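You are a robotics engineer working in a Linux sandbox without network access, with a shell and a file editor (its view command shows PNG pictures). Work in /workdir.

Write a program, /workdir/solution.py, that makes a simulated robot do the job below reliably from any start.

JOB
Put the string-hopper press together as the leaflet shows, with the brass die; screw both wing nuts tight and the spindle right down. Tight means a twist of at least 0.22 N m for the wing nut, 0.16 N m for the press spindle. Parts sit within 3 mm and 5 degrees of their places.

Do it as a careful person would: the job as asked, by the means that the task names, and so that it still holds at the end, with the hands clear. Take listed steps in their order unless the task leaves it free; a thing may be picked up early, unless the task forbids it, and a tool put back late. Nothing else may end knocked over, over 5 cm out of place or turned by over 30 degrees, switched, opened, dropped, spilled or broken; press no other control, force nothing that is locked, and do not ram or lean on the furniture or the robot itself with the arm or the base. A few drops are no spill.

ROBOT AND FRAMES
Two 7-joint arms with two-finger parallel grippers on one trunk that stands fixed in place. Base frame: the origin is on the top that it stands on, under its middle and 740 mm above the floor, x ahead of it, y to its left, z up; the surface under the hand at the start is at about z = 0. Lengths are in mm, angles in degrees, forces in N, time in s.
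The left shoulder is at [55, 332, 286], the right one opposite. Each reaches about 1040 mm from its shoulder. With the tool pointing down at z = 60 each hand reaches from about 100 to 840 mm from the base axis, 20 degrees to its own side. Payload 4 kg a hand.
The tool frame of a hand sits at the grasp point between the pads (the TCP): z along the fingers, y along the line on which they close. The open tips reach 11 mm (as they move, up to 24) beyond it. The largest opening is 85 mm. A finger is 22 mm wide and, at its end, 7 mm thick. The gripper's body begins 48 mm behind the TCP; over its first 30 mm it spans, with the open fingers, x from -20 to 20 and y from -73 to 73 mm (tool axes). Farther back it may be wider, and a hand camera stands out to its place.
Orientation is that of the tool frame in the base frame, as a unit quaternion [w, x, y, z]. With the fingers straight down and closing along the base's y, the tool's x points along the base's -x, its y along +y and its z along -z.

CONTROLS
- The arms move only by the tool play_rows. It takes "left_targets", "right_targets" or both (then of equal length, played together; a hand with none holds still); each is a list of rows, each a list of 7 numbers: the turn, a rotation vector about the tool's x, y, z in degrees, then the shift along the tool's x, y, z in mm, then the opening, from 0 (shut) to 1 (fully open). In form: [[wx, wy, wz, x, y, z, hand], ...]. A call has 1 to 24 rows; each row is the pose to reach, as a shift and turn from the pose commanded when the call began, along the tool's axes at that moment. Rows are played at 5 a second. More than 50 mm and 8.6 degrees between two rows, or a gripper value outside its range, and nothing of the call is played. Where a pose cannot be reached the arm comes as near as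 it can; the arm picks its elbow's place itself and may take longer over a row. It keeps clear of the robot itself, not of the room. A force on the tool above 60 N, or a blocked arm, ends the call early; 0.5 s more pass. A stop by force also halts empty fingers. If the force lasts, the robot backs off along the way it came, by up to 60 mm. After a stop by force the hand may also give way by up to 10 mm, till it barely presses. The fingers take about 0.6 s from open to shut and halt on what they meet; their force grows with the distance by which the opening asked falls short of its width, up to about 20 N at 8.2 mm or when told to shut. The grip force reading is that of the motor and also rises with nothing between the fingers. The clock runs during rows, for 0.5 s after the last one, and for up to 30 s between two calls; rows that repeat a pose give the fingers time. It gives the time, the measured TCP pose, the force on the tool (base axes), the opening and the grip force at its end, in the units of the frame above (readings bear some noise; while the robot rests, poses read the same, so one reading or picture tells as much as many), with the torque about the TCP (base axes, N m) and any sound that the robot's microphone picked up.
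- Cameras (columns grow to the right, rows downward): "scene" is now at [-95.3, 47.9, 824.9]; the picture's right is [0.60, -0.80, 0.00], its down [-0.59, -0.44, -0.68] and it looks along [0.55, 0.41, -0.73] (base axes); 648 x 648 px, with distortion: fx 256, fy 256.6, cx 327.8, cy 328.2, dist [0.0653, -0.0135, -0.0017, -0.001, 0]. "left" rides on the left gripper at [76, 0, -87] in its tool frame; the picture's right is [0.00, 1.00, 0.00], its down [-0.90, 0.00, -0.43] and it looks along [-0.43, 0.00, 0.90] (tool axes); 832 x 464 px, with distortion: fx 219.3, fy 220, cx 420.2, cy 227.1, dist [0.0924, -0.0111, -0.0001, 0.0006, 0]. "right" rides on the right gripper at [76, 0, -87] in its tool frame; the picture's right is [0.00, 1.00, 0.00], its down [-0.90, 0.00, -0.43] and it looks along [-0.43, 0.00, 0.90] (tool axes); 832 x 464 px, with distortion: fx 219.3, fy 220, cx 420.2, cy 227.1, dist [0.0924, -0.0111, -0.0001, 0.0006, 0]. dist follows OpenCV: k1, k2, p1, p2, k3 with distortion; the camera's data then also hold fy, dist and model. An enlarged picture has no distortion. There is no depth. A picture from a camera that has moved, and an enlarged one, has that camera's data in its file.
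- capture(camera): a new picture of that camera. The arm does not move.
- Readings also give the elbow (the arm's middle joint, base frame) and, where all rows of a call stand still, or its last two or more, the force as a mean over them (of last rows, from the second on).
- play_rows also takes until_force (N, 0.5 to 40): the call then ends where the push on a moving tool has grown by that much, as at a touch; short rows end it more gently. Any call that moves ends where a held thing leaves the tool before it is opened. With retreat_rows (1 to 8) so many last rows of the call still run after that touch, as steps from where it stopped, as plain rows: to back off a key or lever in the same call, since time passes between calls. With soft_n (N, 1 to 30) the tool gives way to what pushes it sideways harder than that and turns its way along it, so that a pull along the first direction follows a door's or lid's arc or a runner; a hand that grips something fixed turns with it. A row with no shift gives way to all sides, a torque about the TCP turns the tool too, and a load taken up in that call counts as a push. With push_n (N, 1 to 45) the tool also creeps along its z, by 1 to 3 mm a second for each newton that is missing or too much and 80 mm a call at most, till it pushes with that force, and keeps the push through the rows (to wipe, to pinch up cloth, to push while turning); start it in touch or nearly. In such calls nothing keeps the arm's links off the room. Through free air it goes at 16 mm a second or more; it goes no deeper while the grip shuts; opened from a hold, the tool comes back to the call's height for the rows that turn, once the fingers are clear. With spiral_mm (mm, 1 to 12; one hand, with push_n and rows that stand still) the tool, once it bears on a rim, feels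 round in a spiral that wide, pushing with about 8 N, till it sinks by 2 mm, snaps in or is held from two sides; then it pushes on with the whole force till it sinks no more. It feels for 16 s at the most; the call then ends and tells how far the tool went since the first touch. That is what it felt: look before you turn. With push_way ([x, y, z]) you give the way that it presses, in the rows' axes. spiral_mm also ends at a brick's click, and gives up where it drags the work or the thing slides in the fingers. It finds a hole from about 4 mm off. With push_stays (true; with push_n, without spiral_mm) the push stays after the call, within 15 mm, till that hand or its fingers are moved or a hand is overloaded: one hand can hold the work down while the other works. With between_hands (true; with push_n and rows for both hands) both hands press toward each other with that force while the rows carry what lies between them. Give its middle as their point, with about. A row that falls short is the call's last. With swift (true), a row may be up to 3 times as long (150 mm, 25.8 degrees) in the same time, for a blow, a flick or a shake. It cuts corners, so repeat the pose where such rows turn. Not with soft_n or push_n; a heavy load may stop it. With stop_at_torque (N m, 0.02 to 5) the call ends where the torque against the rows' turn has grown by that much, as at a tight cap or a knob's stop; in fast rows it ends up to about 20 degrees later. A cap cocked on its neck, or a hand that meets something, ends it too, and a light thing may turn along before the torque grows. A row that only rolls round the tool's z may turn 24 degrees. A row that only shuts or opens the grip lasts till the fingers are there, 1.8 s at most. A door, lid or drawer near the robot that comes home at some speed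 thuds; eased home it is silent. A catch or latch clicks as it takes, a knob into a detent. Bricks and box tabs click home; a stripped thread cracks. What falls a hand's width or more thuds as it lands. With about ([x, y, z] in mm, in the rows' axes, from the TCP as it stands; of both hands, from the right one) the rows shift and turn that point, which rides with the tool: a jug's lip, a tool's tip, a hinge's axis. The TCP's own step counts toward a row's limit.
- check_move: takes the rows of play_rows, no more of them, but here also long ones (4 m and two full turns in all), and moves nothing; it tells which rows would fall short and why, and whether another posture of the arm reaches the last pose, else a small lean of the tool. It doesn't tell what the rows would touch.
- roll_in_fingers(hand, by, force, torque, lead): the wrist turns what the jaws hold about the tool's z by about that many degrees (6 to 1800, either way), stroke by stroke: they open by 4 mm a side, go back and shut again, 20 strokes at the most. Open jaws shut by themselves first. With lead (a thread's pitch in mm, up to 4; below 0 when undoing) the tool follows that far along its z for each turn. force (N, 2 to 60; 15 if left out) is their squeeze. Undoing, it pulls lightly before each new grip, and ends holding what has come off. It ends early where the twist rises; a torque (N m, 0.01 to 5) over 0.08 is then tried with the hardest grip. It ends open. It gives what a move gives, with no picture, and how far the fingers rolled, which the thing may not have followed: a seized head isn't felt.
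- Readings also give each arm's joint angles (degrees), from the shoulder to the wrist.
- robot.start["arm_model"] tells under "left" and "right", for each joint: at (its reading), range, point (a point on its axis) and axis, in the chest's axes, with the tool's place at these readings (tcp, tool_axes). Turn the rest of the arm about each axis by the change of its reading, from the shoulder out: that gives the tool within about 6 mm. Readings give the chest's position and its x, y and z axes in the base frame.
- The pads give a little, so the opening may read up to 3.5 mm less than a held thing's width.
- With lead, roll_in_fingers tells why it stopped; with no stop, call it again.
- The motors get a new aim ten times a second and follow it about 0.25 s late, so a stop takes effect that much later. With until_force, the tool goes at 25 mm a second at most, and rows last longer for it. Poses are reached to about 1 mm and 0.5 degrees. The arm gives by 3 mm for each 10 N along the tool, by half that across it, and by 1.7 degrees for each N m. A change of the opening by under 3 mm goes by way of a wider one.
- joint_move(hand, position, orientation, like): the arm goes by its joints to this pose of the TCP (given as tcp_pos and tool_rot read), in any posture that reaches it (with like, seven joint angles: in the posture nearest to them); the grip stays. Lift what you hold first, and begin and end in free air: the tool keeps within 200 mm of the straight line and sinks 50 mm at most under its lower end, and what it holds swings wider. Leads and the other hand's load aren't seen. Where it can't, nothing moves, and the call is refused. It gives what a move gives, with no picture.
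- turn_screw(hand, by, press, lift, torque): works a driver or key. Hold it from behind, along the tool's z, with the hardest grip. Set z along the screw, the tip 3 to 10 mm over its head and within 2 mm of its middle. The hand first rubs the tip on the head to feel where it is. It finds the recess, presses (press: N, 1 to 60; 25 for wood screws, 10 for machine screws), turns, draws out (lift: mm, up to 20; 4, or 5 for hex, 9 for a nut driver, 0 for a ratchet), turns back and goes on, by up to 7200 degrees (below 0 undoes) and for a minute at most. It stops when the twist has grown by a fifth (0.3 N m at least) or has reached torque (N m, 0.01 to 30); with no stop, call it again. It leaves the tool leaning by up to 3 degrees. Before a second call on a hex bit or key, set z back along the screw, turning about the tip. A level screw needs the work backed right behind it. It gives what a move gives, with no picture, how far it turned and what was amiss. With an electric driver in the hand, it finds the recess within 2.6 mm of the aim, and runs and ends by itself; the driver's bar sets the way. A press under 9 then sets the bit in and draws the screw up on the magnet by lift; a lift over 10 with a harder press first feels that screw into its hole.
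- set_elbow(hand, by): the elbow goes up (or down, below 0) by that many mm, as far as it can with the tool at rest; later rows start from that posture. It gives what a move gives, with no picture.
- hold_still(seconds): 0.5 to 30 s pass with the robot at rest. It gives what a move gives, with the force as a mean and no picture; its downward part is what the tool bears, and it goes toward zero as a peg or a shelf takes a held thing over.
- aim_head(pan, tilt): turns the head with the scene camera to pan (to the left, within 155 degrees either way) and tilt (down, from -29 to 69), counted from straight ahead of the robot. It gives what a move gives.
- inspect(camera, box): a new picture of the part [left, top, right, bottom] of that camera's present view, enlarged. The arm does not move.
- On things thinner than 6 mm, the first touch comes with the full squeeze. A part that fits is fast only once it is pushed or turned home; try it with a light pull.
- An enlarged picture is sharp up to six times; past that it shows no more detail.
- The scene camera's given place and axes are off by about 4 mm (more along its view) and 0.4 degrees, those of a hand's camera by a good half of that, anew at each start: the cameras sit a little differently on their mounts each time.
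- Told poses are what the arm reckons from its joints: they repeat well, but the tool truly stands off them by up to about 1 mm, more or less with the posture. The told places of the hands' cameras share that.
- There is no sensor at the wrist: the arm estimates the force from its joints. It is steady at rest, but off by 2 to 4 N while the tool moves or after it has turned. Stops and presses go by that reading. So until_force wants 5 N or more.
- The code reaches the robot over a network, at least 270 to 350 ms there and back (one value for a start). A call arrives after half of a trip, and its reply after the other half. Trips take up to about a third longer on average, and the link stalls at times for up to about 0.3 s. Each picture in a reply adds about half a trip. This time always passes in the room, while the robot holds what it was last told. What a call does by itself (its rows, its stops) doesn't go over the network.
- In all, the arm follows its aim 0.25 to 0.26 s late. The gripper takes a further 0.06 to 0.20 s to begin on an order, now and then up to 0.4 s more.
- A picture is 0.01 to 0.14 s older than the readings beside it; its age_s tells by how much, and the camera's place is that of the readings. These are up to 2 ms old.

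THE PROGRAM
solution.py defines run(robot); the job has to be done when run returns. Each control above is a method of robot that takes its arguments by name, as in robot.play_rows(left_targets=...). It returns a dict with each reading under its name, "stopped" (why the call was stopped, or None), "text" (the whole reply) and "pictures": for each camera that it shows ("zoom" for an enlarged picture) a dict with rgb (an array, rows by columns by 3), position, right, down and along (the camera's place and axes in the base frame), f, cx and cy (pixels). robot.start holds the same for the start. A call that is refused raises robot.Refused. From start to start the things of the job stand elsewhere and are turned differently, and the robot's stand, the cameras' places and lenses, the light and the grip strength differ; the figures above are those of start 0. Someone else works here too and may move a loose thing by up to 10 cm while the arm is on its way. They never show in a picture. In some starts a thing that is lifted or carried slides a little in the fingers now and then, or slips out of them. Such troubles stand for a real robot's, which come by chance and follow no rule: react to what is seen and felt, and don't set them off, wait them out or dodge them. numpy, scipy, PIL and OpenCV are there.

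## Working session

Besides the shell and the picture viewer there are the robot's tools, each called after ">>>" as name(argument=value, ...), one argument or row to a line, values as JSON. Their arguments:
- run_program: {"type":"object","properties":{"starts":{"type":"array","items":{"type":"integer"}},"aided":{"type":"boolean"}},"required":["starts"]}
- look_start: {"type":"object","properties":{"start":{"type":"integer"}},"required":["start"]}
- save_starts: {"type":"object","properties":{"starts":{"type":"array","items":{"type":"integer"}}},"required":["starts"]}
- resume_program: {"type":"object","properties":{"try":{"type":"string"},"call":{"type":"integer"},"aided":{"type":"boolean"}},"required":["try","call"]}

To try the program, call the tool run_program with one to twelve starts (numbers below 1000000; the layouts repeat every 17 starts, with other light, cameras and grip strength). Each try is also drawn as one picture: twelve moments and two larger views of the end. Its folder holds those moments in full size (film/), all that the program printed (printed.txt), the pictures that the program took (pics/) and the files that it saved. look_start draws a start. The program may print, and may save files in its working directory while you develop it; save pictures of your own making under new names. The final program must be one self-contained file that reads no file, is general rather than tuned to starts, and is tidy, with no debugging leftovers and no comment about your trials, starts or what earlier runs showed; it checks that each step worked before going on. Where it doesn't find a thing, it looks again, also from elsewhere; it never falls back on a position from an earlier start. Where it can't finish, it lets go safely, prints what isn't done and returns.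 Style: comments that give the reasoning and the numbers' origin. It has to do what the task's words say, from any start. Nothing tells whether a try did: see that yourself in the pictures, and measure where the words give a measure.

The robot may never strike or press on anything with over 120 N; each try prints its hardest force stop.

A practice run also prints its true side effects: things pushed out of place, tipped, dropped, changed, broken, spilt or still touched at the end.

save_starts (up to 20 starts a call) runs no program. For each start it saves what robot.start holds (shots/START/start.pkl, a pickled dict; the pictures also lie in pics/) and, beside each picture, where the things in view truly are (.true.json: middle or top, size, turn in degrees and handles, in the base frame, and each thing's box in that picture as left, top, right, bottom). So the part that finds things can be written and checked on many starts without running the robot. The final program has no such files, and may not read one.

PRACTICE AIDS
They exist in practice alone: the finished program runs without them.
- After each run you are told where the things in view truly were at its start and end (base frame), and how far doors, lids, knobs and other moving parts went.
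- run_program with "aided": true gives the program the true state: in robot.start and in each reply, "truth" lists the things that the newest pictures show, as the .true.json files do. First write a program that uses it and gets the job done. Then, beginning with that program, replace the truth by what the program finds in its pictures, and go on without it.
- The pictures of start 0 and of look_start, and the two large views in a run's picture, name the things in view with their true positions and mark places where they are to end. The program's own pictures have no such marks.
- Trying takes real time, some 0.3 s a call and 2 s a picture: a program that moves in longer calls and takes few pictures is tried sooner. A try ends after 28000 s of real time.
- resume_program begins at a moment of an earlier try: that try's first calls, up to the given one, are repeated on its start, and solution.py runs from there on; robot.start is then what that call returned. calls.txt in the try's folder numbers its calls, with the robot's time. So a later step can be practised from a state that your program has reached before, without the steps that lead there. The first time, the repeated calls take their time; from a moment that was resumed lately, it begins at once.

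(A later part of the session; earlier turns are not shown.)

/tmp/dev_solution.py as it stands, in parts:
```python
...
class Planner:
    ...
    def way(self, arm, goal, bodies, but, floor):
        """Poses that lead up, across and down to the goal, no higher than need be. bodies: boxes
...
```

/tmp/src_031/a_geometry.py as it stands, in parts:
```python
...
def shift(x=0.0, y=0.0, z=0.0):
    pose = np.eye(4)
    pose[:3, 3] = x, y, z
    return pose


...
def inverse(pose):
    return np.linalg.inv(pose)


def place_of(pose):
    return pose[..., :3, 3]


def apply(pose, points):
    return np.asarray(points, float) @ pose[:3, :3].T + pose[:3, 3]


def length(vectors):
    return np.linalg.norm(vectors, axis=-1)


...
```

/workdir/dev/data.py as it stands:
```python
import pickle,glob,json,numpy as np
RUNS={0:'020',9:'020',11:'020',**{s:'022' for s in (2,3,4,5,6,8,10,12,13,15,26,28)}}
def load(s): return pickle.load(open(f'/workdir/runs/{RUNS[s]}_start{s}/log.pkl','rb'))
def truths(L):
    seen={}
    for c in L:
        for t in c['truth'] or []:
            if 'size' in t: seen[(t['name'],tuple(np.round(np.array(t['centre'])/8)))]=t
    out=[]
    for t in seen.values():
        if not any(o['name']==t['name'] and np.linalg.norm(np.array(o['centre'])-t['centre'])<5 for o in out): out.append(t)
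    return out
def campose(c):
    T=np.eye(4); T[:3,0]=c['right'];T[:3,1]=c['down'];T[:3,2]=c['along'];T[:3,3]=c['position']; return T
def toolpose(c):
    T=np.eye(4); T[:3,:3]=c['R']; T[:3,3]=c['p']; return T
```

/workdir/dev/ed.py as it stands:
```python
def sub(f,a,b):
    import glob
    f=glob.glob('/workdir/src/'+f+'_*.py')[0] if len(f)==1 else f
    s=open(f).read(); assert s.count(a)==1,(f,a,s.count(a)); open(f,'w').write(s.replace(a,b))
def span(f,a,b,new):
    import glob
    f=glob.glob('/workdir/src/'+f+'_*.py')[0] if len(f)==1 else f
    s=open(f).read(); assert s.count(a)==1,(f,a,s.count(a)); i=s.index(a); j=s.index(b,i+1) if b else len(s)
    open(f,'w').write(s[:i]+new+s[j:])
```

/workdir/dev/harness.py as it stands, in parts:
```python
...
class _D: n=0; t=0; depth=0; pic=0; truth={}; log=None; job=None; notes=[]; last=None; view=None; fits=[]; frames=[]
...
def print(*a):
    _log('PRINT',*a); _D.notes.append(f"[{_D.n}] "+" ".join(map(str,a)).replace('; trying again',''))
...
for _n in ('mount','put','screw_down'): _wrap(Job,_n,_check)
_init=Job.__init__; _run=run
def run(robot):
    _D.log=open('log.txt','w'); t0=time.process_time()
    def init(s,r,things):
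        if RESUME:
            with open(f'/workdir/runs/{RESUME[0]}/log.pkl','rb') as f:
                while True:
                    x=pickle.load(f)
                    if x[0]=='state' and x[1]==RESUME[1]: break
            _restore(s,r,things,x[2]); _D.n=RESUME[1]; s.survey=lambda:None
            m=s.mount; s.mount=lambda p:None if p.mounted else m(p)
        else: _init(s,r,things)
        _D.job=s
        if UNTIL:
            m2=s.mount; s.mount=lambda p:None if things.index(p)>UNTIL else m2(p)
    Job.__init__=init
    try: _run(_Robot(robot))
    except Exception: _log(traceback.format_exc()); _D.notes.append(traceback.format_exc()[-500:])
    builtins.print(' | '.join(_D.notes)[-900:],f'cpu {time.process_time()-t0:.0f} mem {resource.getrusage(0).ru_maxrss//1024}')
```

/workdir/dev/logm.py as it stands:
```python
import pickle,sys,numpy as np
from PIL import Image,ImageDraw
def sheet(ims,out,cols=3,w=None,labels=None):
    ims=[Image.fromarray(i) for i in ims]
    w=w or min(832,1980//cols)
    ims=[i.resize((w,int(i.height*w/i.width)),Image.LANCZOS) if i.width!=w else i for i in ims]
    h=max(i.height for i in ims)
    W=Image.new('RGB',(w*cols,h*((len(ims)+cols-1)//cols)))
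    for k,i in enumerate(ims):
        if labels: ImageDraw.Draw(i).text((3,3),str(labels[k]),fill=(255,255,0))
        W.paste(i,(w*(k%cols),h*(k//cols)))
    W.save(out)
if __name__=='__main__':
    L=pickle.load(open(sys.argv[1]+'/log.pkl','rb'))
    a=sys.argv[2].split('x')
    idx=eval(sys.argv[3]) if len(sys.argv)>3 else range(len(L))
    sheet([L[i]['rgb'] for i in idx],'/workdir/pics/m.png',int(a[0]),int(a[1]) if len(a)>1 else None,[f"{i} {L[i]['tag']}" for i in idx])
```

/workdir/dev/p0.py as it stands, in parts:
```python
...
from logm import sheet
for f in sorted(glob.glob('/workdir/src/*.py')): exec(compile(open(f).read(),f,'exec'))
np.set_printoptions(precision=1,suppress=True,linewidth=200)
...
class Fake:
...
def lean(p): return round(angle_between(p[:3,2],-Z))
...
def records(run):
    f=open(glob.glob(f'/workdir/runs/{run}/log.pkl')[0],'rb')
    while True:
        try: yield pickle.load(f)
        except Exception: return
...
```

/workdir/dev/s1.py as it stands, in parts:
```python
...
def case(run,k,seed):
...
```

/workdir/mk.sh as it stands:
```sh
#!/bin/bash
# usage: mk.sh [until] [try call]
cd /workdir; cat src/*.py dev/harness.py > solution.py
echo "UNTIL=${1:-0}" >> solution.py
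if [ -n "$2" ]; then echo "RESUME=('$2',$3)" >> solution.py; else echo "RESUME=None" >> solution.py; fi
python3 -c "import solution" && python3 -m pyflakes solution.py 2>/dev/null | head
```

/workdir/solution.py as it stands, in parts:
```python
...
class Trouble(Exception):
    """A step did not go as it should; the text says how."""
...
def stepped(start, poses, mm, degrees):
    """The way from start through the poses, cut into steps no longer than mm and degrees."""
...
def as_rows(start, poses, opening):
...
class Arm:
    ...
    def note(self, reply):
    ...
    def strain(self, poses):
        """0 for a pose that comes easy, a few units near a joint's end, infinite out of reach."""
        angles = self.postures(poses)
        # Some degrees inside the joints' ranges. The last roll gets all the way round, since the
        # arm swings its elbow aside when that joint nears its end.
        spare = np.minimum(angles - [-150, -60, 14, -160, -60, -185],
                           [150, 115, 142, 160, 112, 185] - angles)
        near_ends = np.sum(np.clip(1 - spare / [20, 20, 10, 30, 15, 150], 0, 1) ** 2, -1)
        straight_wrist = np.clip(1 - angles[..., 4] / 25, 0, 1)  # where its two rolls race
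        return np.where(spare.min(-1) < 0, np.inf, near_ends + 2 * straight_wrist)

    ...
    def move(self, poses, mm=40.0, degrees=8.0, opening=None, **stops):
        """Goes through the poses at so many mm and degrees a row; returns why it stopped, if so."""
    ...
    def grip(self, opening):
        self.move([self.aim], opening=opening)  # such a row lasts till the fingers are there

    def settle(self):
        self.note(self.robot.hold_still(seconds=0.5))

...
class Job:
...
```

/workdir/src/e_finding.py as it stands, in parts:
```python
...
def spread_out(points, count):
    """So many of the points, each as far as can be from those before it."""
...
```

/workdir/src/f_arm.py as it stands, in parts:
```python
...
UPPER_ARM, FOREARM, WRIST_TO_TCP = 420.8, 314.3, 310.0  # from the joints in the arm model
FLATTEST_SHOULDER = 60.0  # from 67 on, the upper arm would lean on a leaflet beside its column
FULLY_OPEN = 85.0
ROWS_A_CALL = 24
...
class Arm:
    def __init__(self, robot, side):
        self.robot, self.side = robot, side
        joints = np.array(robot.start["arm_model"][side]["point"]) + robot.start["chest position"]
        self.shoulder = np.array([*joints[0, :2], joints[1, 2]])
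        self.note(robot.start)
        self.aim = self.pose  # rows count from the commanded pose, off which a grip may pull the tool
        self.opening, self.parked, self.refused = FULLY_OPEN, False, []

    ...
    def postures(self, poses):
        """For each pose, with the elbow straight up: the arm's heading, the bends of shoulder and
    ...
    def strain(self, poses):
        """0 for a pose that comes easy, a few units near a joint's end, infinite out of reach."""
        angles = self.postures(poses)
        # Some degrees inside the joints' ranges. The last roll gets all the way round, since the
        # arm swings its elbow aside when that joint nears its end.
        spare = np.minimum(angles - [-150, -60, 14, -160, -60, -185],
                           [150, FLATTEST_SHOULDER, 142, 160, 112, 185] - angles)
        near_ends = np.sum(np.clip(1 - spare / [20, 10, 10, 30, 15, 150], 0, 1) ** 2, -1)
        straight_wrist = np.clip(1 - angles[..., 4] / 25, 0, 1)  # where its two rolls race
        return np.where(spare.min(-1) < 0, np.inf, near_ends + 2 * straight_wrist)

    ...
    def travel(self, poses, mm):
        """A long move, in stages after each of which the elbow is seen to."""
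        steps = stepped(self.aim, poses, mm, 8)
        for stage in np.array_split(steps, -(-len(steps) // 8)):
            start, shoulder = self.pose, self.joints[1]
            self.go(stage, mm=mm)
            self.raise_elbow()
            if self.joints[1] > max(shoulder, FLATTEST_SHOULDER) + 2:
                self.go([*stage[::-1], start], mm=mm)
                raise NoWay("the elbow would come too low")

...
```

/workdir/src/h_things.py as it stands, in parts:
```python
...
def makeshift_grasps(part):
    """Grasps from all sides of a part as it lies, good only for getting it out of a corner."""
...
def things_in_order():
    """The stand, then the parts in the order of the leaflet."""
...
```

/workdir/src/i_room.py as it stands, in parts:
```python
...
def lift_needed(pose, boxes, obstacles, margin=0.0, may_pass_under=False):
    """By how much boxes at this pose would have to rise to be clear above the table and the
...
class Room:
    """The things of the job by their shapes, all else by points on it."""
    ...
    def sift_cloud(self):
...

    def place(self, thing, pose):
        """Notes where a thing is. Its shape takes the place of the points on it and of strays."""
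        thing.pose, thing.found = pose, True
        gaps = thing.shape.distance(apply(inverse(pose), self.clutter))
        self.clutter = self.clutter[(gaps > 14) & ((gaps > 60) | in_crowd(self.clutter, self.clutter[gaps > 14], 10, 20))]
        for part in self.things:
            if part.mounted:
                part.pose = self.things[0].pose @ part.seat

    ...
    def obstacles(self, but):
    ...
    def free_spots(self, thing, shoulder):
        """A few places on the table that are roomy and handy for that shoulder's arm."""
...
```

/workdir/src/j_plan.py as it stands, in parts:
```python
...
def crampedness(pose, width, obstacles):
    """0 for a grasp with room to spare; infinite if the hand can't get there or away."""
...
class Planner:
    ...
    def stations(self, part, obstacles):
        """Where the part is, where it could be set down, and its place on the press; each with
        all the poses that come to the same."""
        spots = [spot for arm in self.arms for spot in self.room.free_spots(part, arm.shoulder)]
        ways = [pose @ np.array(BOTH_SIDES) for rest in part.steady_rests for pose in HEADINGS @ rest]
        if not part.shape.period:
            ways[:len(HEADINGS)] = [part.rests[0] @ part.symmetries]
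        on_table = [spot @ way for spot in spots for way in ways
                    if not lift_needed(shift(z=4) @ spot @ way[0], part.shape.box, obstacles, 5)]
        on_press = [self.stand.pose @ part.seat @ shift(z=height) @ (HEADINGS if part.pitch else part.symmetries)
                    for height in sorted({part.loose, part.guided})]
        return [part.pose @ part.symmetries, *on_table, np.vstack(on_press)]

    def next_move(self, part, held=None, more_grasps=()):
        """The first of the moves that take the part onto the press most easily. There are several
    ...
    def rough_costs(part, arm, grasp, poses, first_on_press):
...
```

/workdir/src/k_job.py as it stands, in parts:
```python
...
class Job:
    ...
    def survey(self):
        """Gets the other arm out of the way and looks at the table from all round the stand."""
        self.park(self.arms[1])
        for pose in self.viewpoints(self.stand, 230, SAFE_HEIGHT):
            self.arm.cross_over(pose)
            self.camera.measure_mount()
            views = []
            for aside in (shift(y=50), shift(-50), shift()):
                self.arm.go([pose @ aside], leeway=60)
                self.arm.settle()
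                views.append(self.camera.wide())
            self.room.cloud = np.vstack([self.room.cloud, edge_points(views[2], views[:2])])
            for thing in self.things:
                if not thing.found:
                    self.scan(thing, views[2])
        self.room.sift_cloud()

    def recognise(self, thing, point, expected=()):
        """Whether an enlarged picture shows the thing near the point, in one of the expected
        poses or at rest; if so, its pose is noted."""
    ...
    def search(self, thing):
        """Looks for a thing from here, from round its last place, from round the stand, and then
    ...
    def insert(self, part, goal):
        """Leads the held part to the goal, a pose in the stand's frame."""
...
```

```bash
cd /workdir && (timeout 570 python3 dev/s1.py 0 1,2,3,4 3 > /tmp/a.txt 2>&1 & timeout 570 python3 dev/s1.py 0 5,6,7 3 > /tmp/b.txt 2>&1; wait); cat /tmp/a.txt /tmp/b.txt
```

```text
brass die 0 of 36 bad, 16 direct, 1.5s 
barrel 1 of 36 bad, 31 direct, 1.0s 9/2:rest0
piston 14 of 36 bad, 21 direct, 1.7s 0/1:rest1 0/2:rest2 3/1:rest2 4/1:rest2 5/1:rest2 5/2:rest2 8/1:rest2 8/2:rest1 9/2:rest2 11/1:rest1 11/2:rest2 12/2:rest2 13/1:rest2 13/2:rest2
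bridge 0 of 36 bad, 16 direct, 2.5s 
wing nut 11 of 36 bad, 4 direct, 7.5s 0/1:rest4plate 5/1:rest1 6/1:rest4plate 6/2:rest3plate 10/1:rest4 10/2:rest4 11/1:rest3plate 12/1:rest3plate 12/2:rest1 13/1:rest3 13/2:rest1
wing nut 2 of 33 bad, 10 direct, 4.2s 9/2:rest1 13/1:rest2
spindle 4 of 36 bad, 32 direct, 1.3s 5/2:rest0 8/2:rest0 9/0:moved 9/1:rest0
```

```bash
cd /workdir && cat > dev/s3.py <<'EOF'
# plans at all logged 'mount' checkpoints: s3.py GLOB
exec(open('/workdir/dev/p0.py').read())
import re
TH=things_in_order()
for d in sorted(glob.glob('/workdir/runs/'+sys.argv[1])):
    L=open(d+'/log.txt').read(); want={int(n) for n in re.findall(r'mount .* checkpoint (\d+)',L)}; out=[]; done=set()
    for x in records(d.split('/')[-1]):
        if x[0]!='state' or x[1] not in want or x[1] in done: continue
        done.add(x[1]); s=x[2]; rb=Fake()
        for t,y in zip(TH,s['things']): vars(t).update(y)
        def mk(cls,x,**k): o=cls.__new__(cls); vars(o).update(x,**k); return o
        arms=[mk(Arm,y,robot=rb) for y in s['arms']]; room=mk(Room,s['room'],things=TH); room.columns=Room(TH,room.shoulders).columns
        for a in arms: a.aim=a.pose
        pl=Planner(arms,room); part=next(t for t in TH[1:] if not t.mounted)
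        if part.pose is None: continue
        txt=[]; t0=time.time()
        for k in range(4):
            try: m=pl.next_move(part)
            except Trouble: txt.append('FAIL'); break
            for a in arms: a.parked=a is not m.arm
            ob=pl.obstacles(part); q=[m.arm.postures(p) for p in (m.start,m.goal)]; cr=[crampedness(p,m.grasp.width,ob) for p in (m.start,m.goal)]
            if not m.to_press or lean(m.start) or m.arm is not arms[0] or sum(cr)>2 or k:
                txt.append(f"{'' if m.arm is arms[0] else 'FAR '}w{m.grasp.width:.0f}{'+' if m.grasp.cost else ''} l{lean(m.start)}/{lean(m.goal)} s{q[0][1]:.0f}/{q[1][1]:.0f} b{q[0][4]:.0f}/{q[1][4]:.0f} r{q[0][5]:.0f}/{q[1][5]:.0f} c{sum(cr):.0f}")
            room.place(part,m.goal@inverse(m.grasp.pose))
            if m.to_press: break
        if txt: out.append(part.name[-4:]+' '+', '.join(txt))
    print(d[-7:],' | '.join(out),flush=True)
EOF
(timeout 570 python3 dev/s3.py '031_*' > /tmp/a.txt 2>&1 & timeout 570 python3 dev/s3.py '028_*' > /tmp/b.txt 2>&1; wait); cat /tmp/a.txt /tmp/b.txt
```

```text
start37  die FAIL | rrel w51 l4/0 s39/24 b40/40 r23/-33 c0 |  nut w19+ l30/30 s40/52 b40/58 r-3/-38 c0, w19 l0/0 s42/24 b34/63 r-52/-92 c0 |  nut w19 l15/15 s34/50 b28/57 r3/16 c0, w19 l0/0 s42/6 b34/56 r23/-93 c0 | ndle w13 l20/75 s38/45 b38/86 r-168/-18 c0
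start39 idge w26 l15/15 s36/25 b8/64 r100/-60 c1 |  nut w19+ l15/15 s33/44 b20/49 r8/-6 c0, w19 l0/0 s37/22 b25/62 r14/-84 c0 | ndle w13 l21/75 s39/41 b40/75 r-158/-1 c1
start40  nut w19 l15/15 s33/44 b23/50 r-19/6 c0, w19 l0/0 s37/26 b26/64 r9/-86 c0 | ndle w18+ l45/90 s50/52 b41/89 r-2/94 c0
start42  nut w19 l15/15 s33/48 b22/26 r-166/33 c0, w19 l0/0 s54/27 b52/65 r19/-95 c0 |  nut w19 l15/15 s33/50 b25/57 r7/14 c0, w19 l0/0 s42/10 b34/57 r21/-97 c0 | ndle w13 l6/90 s30/58 b10/95 r-103/-11 c2
start43  die w58 l45/45 s54/40 b71/64 r1/-3 c1 | rrel w51 l60/60 s59/48 b75/81 r-13/-3 c1 | ston w24 l15/15 s32/6 b45/52 r-37/12 c0 | idge w26 l15/15 s33/-5 b21/60 r-26/38 c0 |  nut w19 l15/15 s34/39 b28/38 r2/18 c0, w19 l0/0 s33/-10 b17/57 r35/-87 c0 | ndle w18+ l45/90 s50/51 b51/89 r14/-91 c1
start44  nut w40+ l30/30 s39/50 b34/50 r0/-45 c2, w19 l0/0 s44/20 b37/61 r-26/-92 c0 |  nut w19 l15/15 s34/51 b28/57 r-6/-29 c0, w19 l0/0 s44/6 b37/56 r-41/-91 c0 | ndle w13 l36/60 s54/31 b64/73 r-152/-26 c0
start46  die FAIL | rrel w51 l3/0 s28/26 b21/41 r-20/30 c0 |  nut w19 l30/30 s39/40 b33/28 r-4/15 c0, w19 l0/0 s38/15 b27/58 r-45/-95 c0 |  nut w19+ l30/30 s40/51 b32/46 r-7/-56 c0, w19 l0/0 s49/20 b44/60 r49/-85 c0 | ndle w13 l36/60 s51/35 b66/78 r-178/-31 c2
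start47  die w58 l15/15 s33/35 b24/55 r0/-22 c1 | ston w24 l15/15 s51/14 b43/26 r-3/-34 c0 |  nut w40+ l30/30 s39/43 b35/36 r-6/36 c0, w19 l0/0 s40/24 b29/63 r43/-92 c0 |  nut w42+ l30/30 s37/50 b32/62 r1/-30 c1, w19 l0/0 s40/6 b29/56 r28/-93 c0 | ndle w13 l21/75 s35/45 b19/86 r-157/-19 c1
start55  die w58 l46/45 s60/48 b76/50 r159/9 c0, w58 l30/60 s40/54 b41/83 r-21/-174 c0 | rrel w51 l15/15 s39/17 b47/46 r-21/-14 c0 | ston w24 l15/15 s24/12 b39/54 r2/-6 c0 | idge FAR w26 l0/0 s47/41 b42/72 r-143/18 c0 |  nut FAR w19 l0/0 s42/31 b33/68 r-52/-84 c0 |  nut FAR w19 l0/0 s46/51 b40/86 r-71/-89 c0 | ndle FAR w13 l33/60 s42/40 b32/65 r-14/-134 c0
start62 idge w26 l30/30 s39/7 b-28/32 r7/-94 c2 |  nut w42+ l45/45 s48/48 b45/48 r-0/-13 c0, w19 l0/0 s37/23 b25/62 r-23/-88 c0 | ndle w18+ l53/90 s47/51 b57/89 r59/92 c0
_start0 
start10 
start11  die FAIL | idge w26+ l15/15 s46/27 b50/72 r-22/-23 c1 |  nut w19 l30/30 s40/48 b39/34 r-178/122 c2, w19 l0/0 s50/22 b45/62 r55/-88 c0 | ndle w18+ l53/90 s47/52 b57/89 r58/93 c0
start12  die w58 l15/15 s35/35 b30/54 r9/29 c1 |  nut w19+ l30/30 s40/51 b32/46 r-6/-55 c0, w19 l0/0 s49/15 b44/58 r49/-95 c0 |  nut w19 l30/30 s39/45 b33/26 r-3/-52 c0, w19 l0/0 s48/19 b43/60 r43/-85 c0 | ndle w13 l36/60 s51/30 b66/69 r-178/-27 c2
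start13  die w58 l15/15 s33/35 b24/55 r0/-22 c1 | ston w24 l15/15 s51/14 b43/26 r-3/-34 c0 |  nut w40+ l30/30 s39/43 b35/36 r-6/36 c0, w19 l0/0 s40/24 b29/63 r43/-92 c0
_start2  nut w19 l15/15 s33/49 b21/56 r13/22 c0, w19 l0/0 s42/19 b34/60 r33/-93 c0
_start3  nut w19+ l30/30 s40/50 b39/55 r-3/-34 c0, w19 l0/0 s40/23 b30/63 r-51/-92 c0 |  nut w19 l15/15 s34/47 b29/53 r3/16 c0, w19 l0/0 s40/6 b30/56 r24/-94 c0 | ndle w18 l47/0 s44/12 b61/65 r-85/-2 c0
_start4  die w58 l15/15 s38/21 b33/40 r-38/-13 c1 | rrel FAR w51 l0/0 s54/45 b56/61 r33/-12 c0 | ston w24 l15/15 s24/13 b39/54 r-5/-6 c0 | idge FAR w26 l0/0 s48/41 b42/71 r-143/18 c0 |  nut FAR w19 l0/0 s42/31 b33/67 r-51/-84 c0 |  nut FAR w19 l0/0 s47/51 b41/86 r-71/-89 c0 | ndle FAR w13 l30/60 s40/37 b29/59 r-12/138 c0
_start5 idge w26+ l15/15 s35/26 b7/65 r88/-59 c1 |  nut w19 l30/30 s40/50 b35/36 r6/-64 c1, w19 l0/0 s52/19 b49/60 r56/-88 c0 | ndle w18+ l6/90 s35/52 b24/91 r-60/88 c0
_start6  nut w19 l15/15 s33/44 b23/50 r-19/6 c0, w19 l0/0 s37/26 b26/64 r9/-86 c0 | ndle w18+ l46/90 s50/51 b41/89 r-1/94 c0
_start8  nut w19 l15/15 s33/48 b21/26 r-166/33 c0, w19 l0/0 s54/27 b52/65 r19/-95 c0 | ndle w13 l6/90 s30/58 b9/95 r-104/-11 c2
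_start9  die w58 l45/45 s50/40 b52/64 r8/-3 c1 | rrel w51 l45/45 s49/36 b61/69 r-17/-4 c2 | ston w24 l15/15 s33/6 b48/52 r28/12 c0 | idge w26 l15/15 s33/-5 b21/60 r-26/39 c0 |  nut w19 l15/15 s34/39 b28/38 r1/18 c0, w19 l0/0 s33/-10 b17/57 r35/-87 c0 | ndle FAIL
```

```bash
cd /workdir && python3 - <<'EOF'
import sys; sys.path.insert(0,'dev')
from ed import *
sub('f','''FLATTEST_SHOULDER = 60.0  # from 67 on, the upper arm would lean on a leaflet beside its column
''','''# How far the upper arm may lean and still clear a leaflet's top: beside its column, farther off.
STEEP_ARM, FLAT_ARM = 60.0, 85.0
''')
sub('f','''[150, FLATTEST_SHOULDER, 142''','''[150, self.flattest, 142''')
sub('f','''spare / [20, 10, 10,''','''spare / [20, 20, 10,''')
sub('f','''max(shoulder, FLATTEST_SHOULDER)''','''max(shoulder, self.flattest)''')
sub('f','''        self.opening, self.parked, self.refused = FULLY_OPEN, False, []''','''        self.opening, self.flattest, self.parked, self.refused = FULLY_OPEN, STEEP_ARM, False, []''')
sub('i','''    def place(self, thing, pose):''','''    def is_low_round(self, shoulder):
        tall = self.clutter[self.clutter[:, 2] > 210]
        return np.sum(length(tall - shoulder) < 250) < 10

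    def place(self, thing, pose):''')
sub('k','''        self.room.sift_cloud()
''','''        self.room.sift_cloud()
        if self.room.is_low_round(self.arm.shoulder):
            self.arm.flattest = FLAT_ARM
''')
for f in ('dev/s1.py','dev/s3.py','dev/p0.py'):
    sub(f,'for a in arms: a.aim=a.pose','for a in arms: a.aim=a.pose; a.flattest=85 if a is arms[0] and room.is_low_round(a.shoulder) else 60')
EOF
python3 - <<'EOF'
exec(open('/workdir/dev/p0.py').read())
for d in sorted(glob.glob('/workdir/runs/031_*')):
    s=next(x for x in records(d.split('/')[-1]) if x[0]=='state')[2]
    c=s['room']['clutter']; sh=s['arms'][0]['shoulder']; t=c[c[:,2]>210]; ds=np.sort(length(t-sh))
    print(d[-7:],ds[[0,1,2,5,10,20]].round())
EOF
(timeout 500 python3 dev/s1.py 0 2,3,7 3 > /tmp/a.txt 2>&1 & timeout 500 python3 dev/s1.py 0 5,6 3 > /tmp/b.txt 2>&1; wait); cat /tmp/a.txt /tmp/b.txt
```

```text
start37 [437. 439. 440. 441. 447. 510.]
start39 [443. 443. 443. 445. 447. 453.]
start40 [496. 497. 497. 500. 509. 527.]
start42 [438. 439. 440. 441. 443. 446.]
start43 [269. 272. 273. 274. 280. 283.]
start44 [437. 439. 439. 441. 443. 460.]
start46 [528. 529. 532. 540. 549. 553.]
start47 [439. 440. 440. 442. 444. 447.]
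start55 [240. 243. 243. 254. 262. 270.]
start62 [440. 440. 441. 442. 444. 470.]
barrel 0 of 36 bad, 34 direct, 0.6s 
piston 12 of 36 bad, 23 direct, 1.4s 0/2:rest2 3/1:rest2 4/1:rest2 5/1:rest2 5/2:rest2 8/1:rest2 8/2:rest1 9/2:rest2 11/2:rest2 12/2:rest2 13/1:rest2 13/2:rest2
spindle 3 of 36 bad, 33 direct, 1.4s 8/2:rest0 9/0:moved 9/1:rest0
wing nut 8 of 36 bad, 4 direct, 6.4s 0/1:rest4plate 5/1:rest1 6/1:rest4plate 10/1:rest4 12/1:rest3plate 12/2:rest1 13/1:rest3 13/2:rest1
wing nut 2 of 33 bad, 10 direct, 4.1s 9/2:rest1 13/1:rest2
```

```bash
cd /workdir && sed 's#/workdir/src/#/tmp/src_031/#; s/; a.flattest=.*//' dev/p0.py > /tmp/p0_old.py && sed 's#/workdir/dev/p0.py#/tmp/p0_old.py#; s/; a.flattest=.*//' dev/s1.py > /tmp/s1_old.py && (timeout 500 python3 /tmp/s1_old.py 0 3,7 3 > /tmp/a.txt 2>&1 & timeout 500 python3 /tmp/s1_old.py 0 5,6 3 > /tmp/b.txt 2>&1; wait); cat /tmp/a.txt /tmp/b.txt
```

```text
piston 12 of 36 bad, 23 direct, 1.6s 0/2:rest2 3/1:rest2 4/1:rest2 5/1:rest2 5/2:rest2 8/1:rest2 8/2:rest1 9/2:rest2 11/2:rest2 12/2:rest2 13/1:rest2 13/2:rest2
spindle 1 of 36 bad, 35 direct, 1.5s 9/0:moved
wing nut 8 of 36 bad, 4 direct, 6.3s 0/1:rest4plate 5/1:rest1 6/1:rest4plate 10/1:rest4 12/1:rest3plate 12/2:rest1 13/1:rest3 13/2:rest1
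wing nut 2 of 33 bad, 10 direct, 4.4s 9/2:rest1 13/1:rest2
```

```bash
cd /workdir && cat dev/s2.py; python3 - <<'EOF'
import glob,pickle,re
# what natural slips led to
for d in sorted(glob.glob('/workdir/runs/0[23]*')):
    try: L=open(d+'/log.txt').read().split('\n')
    except: continue
    for i,l in enumerate(L):
        if 'PRINT' in l and ('left the' in l or 'slipped' in l):
            nm=l.split('PRINT ')[1].split(':')[0]
            nxt=next((x for x in L[i:] if f'recognise -> {nm}' in x and '| true' in x),'')
            prev=next((x for x in L[i::-1] if '. play' in x),'')
            print(d[-11:],l.split()[0],nm,re.search(r'\[.*?\]',prev)[0] if prev else '',nxt.split('| true')[-1].split('err')[0])
EOF
```

```text
__name__='x'; exec(open('/workdir/dev/s1.py').read())
ims=[];lab=[]
for a in sys.argv[1:]:
    if '/' not in a: k=int(a); continue
    s,seed=a.split(':')[0].split('/'); kind,part,arms,room,pl=case('028_start'+s,k,int(seed))
    im=plot(room,TH,.9,1400); st=place_of(TH[0].pose); c=apply(part.pose,part.shape.middle)-st
    x,y=int(700+.9*c[0]),int(700-.9*c[1])
    for p in apply(part.pose,part.shape.points)-st: cv2.circle(im,(int(700+.9*p[0]),int(700-.9*p[1])),1,(255,0,255),-1)
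    ims.append(im[y-170:y+170,x-170:x+170].copy()); lab.append(a)
    cv2.rectangle(ims[-1],(0,0),(339,339),(0,0,0)); cv2.putText(ims[-1],a,(4,330),0,.5,(0,0,0))
ims+=[ims[0]*0]*(-len(ims)%5)
cv2.imwrite('/workdir/pics/m.png',np.vstack([np.hstack(ims[i:i+5]) for i in range(0,len(ims),5)])[...,::-1])
/028_start0 200 piston [366.7 556.1 225.6]  [365. 554. 105.] y-31.0 t0 
/028_start0 219 piston [365.4 556.  225.4]  [364. 554. 105.] y-25.0 t0 
/028_start0 391 piston [364.2 555.2 229.3]  [365. 554. 105.] y-99.0 t0 
/028_start0 509 piston [365.2 555.4 227.5] 
028_start10 75 brass die [357.4 725.1 240.8]  [345. 754.   8.] y34.0 t0 
028_start10 395 piston [300.1 600.  230.6]  [299. 600. 105.] y-3.0 t0 
028_start10 438 piston [302.  601.5 225.3]  [299. 599. 105.] y-1.0 t0 
/028_start2 203 wing nut [447.7 313.  185.2]  [475. 282.   9.] y144.0 t90 
/028_start4 75 brass die [ 262.9 -232.1  242.9]  [ 297. -262.   23.] y92.0 t0 
/028_start4 150 piston [ 237.3 -375.9  183.5]  [ 223. -378.   18.] y-75.0 t100 
031_start37 79 brass die [384.2 773.2  43.7]  [397. 748.   8.] y-156.0 t0 
031_start39 74 brass die [415.8 731.4  90.7]  [417. 781.   8.] y177.0 t0 
031_start55 183 bridge [ 100.4 -202.5  101. ]  [  81. -189.   11.] y-124.0 t0 
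031_start55 313 wing nut [ 384.1 -122.4   62.1]  [399. -56.  12.] y21.0 t0 
```

```bash
cd /workdir && python3 dev/s2.py 3 8/2 13/1 7 8/2 9/0 9/1 5 0/1:rest4plate 5/1:rest1 6/1:rest4plate 10/1:rest4 12/1:rest3plate 12/2:rest1 13/1:rest3 13/2:rest1 6 9/2 13/1
```

```text
(no output)
```

View /workdir/pics/m.png

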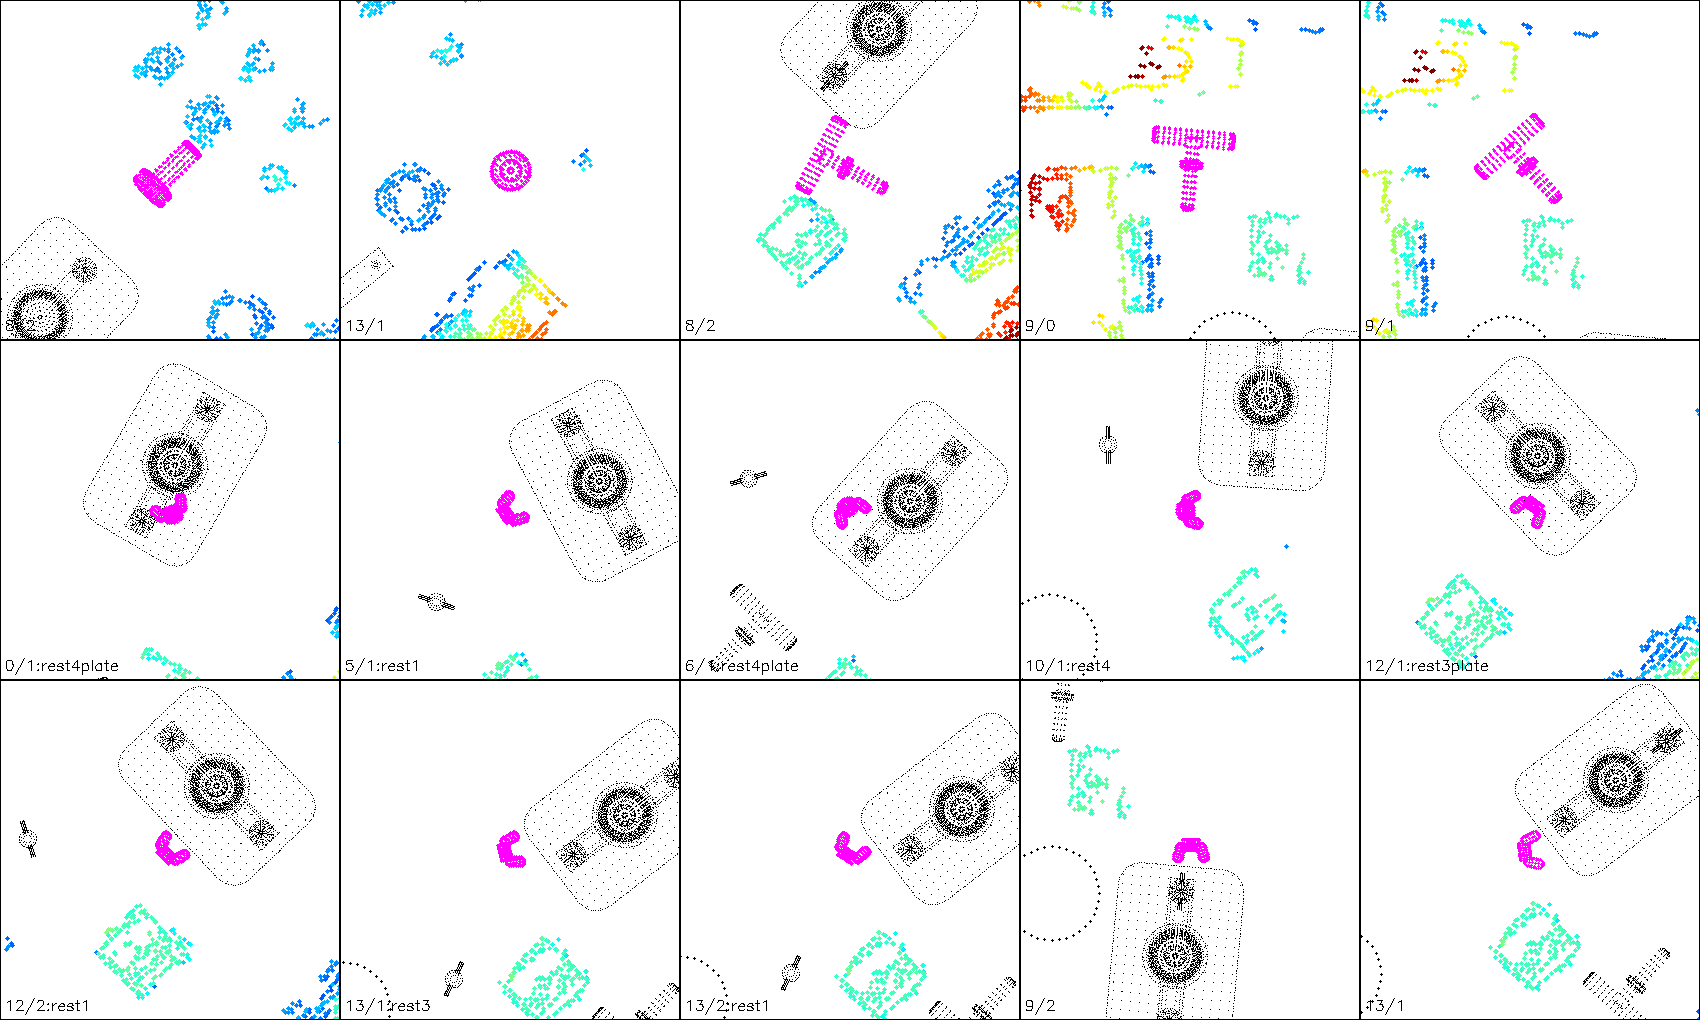

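```bash
cd /workdir && cat > /tmp/w.py <<'EOF'
__name__='x'; exec(open('/workdir/dev/s1.py').read())
for k,s,seed in eval(sys.argv[1]):
    kind,part,arms,room,pl=case(f'028_start{s}',k,seed); print('==',part.name,s,seed,kind,place_of(part.pose))
    obs=pl.obstacles(part); st=pl.stations(part,obs); mid=np.vstack(st[1:-1]); poses=np.vstack(st); n0=len(st[0]); n1=n0+len(mid)
    print('spots',[[place_of(x)[:2] for x in room.free_spots(part,a.shoulder)] for a in pl.arms],len(st))
    G=[*part.grasps,*makeshift_grasps(part)]; print(len(part.grasps),len(G))
    for arm in arms:
        out=[]
        for gi,g in enumerate(G):
            rc=pl.rough_costs(part,arm,g,poses,n1)
            for p,c in zip(st[0],rc[:n0]):
                if np.isfinite(c): out.append((crampedness(p@g.pose,g.width,obs),round(c,1),f'w{g.width:.0f} c{g.cost} l{lean(p@g.pose)} down {rc[n0:n1].min():.1f}'))
        print(arm.side,len(out),[(a,float(b),c) for a,b,c in sorted(out)[:5]])
EOF
python3 /tmp/w.py "[(5,5,1),(5,10,1),(5,13,1),(5,13,2),(3,8,2),(7,8,2),(7,9,1)]"
```

```text
== wing nut 5 1 rest1 [269.9 563.    9.5]
spots [[array([218.9, 583. ]), array([418.9, 403. ]), array([378.9, 803. ]), array([498.9, 703. ])], [array([198.9, 263. ]), array([ 98.9, 243. ])]] 290
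140 1276
left 548 [(0, 3.4, 'w40 c4 l0 down inf'), (0, 5.2, 'w36 c8.0 l30 down inf'), (0, 5.2, 'w36 c8.0 l30 down inf'), (0, 5.2, 'w39 c8.0 l0 down inf'), (0, 5.2, 'w39 c8.0 l0 down inf')]
right 0 []
== wing nut 10 1 rest4 [205.8 475.3  14.4]
spots [[array([400., 361.]), array([360., 261.]), array([460., 601.]), array([460., 701.])], [array([180., 261.]), array([ 80., 241.])]] 290
140 1288
left 339 [(0, 5.0, 'w29 c8.0 l30 down inf'), (0, 5.0, 'w29 c8.0 l30 down inf'), (0, 5.8, 'w29 c8.0 l30 down inf'), (0, 5.8, 'w29 c8.0 l30 down inf'), (0.6, 5.7, 'w29 c8.0 l15 down inf')]
right 0 []
== wing nut 13 1 rest3 [233.6 503.1   9.5]
spots [[array([352.7, 725.8]), array([472.7, 425.8]), array([452.7, 725.8]), array([332.7, 205.8])], [array([272.7, 225.8]), array([ 72.7, 185.8]), array([372.7, 185.8]), array([172.7, 265.8])]] 386
140 1240
left 465 [(1.2, 6.8, 'w39 c8.0 l0 down inf'), (1.2, 6.8, 'w39 c8.0 l0 down inf'), (1.2, 7.2, 'w39 c8.0 l0 down inf'), (1.2, 7.2, 'w39 c8.0 l0 down inf'), (1.2, 7.3, 'w38 c8.0 l0 down inf')]
right 0 []
== wing nut 13 2 rest1 [242.1 489.7   9.5]
spots [[array([472.7, 425.8]), array([352.7, 725.8]), array([452.7, 725.8]), array([332.7, 205.8])], [array([272.7, 225.8]), array([ 72.7, 185.8]), array([372.7, 185.8]), array([172.7, 265.8])]] 386
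140 1276
left 423 [(0, 7.5, 'w31 c8.0 l60 down inf'), (0, 7.5, 'w31 c8.0 l60 down inf'), (1.2, 7.2, 'w39 c8.0 l0 down inf'), (1.2, 7.2, 'w39 c8.0 l0 down inf'), (2, 7.2, 'w39 c8.0 l0 down inf')]
right 0 []
== piston 8 2 rest1 [487.2 732.5  24.1]
spots [[array([447.8, 774.7]), array([527.8, 694.7]), array([507.8, 534.7]), array([207.8, 594.7])], [array([167.8, 234.7])]] 7
34 222
left 92 [(0, 0.1, 'w44 c0.0 l5 down inf'), (0, 0.3, 'w24 c0.0 l10 down inf'), (0, 0.3, 'w44 c0.0 l10 down inf'), (0, 1.2, 'w24 c0.0 l10 down inf'), (0, 1.2, 'w44 c0.0 l10 down inf')]
right 0 []
== spindle 8 2 rest0 [375.2 416.5  17.1]Traceback (most recent call last):
  File "/tmp/w.py", line 4, in <module>
    obs=pl.obstacles(part); st=pl.stations(part,obs); mid=np.vstack(st[1:-1]); poses=np.vstack(st); n0=len(st[0]); n1=n0+len(mid)
                                                          ~~~~~~~~~^^^^^^^^^^
    return _nx.concatenate(arrs, 0, dtype=dtype, casting=casting)
           ~~~~~~~~~~~~~~~^^^^^^^^^^^^^^^^^^^^^^^^^^^^^^^^^^^^^^^
ValueError: need at least one array to concatenate
```

```bash
cd /workdir && python3 - <<'EOF'
import sys; sys.path.insert(0,'dev')
from ed import *
sub('j','''        on_table = [spot @ way for spot in spots for way in ways
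                    if not lift_needed(shift(z=4) @ spot @ way[0], part.shape.box, obstacles, 5)]
''','''        taken, outline = KDTree(obstacles[:, :2]), spread_out(part.shape.points, 60)
        on_table = [spot @ way for spot in spots for way in ways
                    if taken.query(apply(spot @ way[0], outline)[:, :2])[0].min() > 10]
''')
EOF
(timeout 570 python3 dev/s1.py 0 3,7,4 3 > /tmp/a.txt 2>&1 & timeout 570 python3 dev/s1.py 0 5,6 3 > /tmp/b.txt 2>&1; wait); cat /tmp/a.txt /tmp/b.txt
```

```text
piston 0 of 36 bad, 23 direct, 0.8s 
spindle 0 of 36 bad, 31 direct, 1.3s 
bridge 0 of 36 bad, 16 direct, 1.4s 
wing nut 1 of 36 bad, 4 direct, 12.8s 0/1:rest4plate
```

```bash
cd /workdir && python3 - <<'EOF'
import sys; sys.path.insert(0,'dev')
from ed import *
sub('dev/harness.py','''_init=Job.__init__; _run=run
''','''_travel=Arm.travel; _D.tested=set()
def _tr(s,poses,mm):
    j=_D.job
    if DROP and j and j.held and id(j.held) not in _D.tested:
        _D.tested.add(id(j.held))
        if _D.rng.uniform()<DROP:
            steps=stepped(s.aim,poses,mm,8); k=int(_D.rng.integers(2,len(steps)-1)) if len(steps)>4 else 1
            s.move(steps[:max(k-3,1)],mm=mm); some=steps[max(k-3,1):k+2]; rows=as_rows(s.aim,some,0)
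            for r in rows[-3:]: r[6]=min(1,(j.grasp.width+16)/85)
            s.note(s.robot.play_rows(**{s.side+'_targets':rows})); s.aim=s.pose; s.settle(); s.grip(0)
            raise Trouble('TESTDROP')
    return _travel(s,poses,mm)
Arm.travel=_tr
_init=Job.__init__; _run=run
''')
sub('dev/harness.py',"t0=time.process_time()\n","t0=time.process_time(); _D.rng=np.random.default_rng(int(robot.start['pictures']['scene']['f']*1000) if 'scene' in (robot.start.get('pictures') or {}) else 1)\n")
sub('mk.sh','echo "UNTIL=${1:-0}" >> solution.py','echo "UNTIL=${1:-0}; DROP=${DROP:-0}" >> solution.py')
EOF
DROP=0.7 ./mk.sh; tail -2 solution.py
```

```text
UNTIL=0; DROP=0.7
RESUME=None
```

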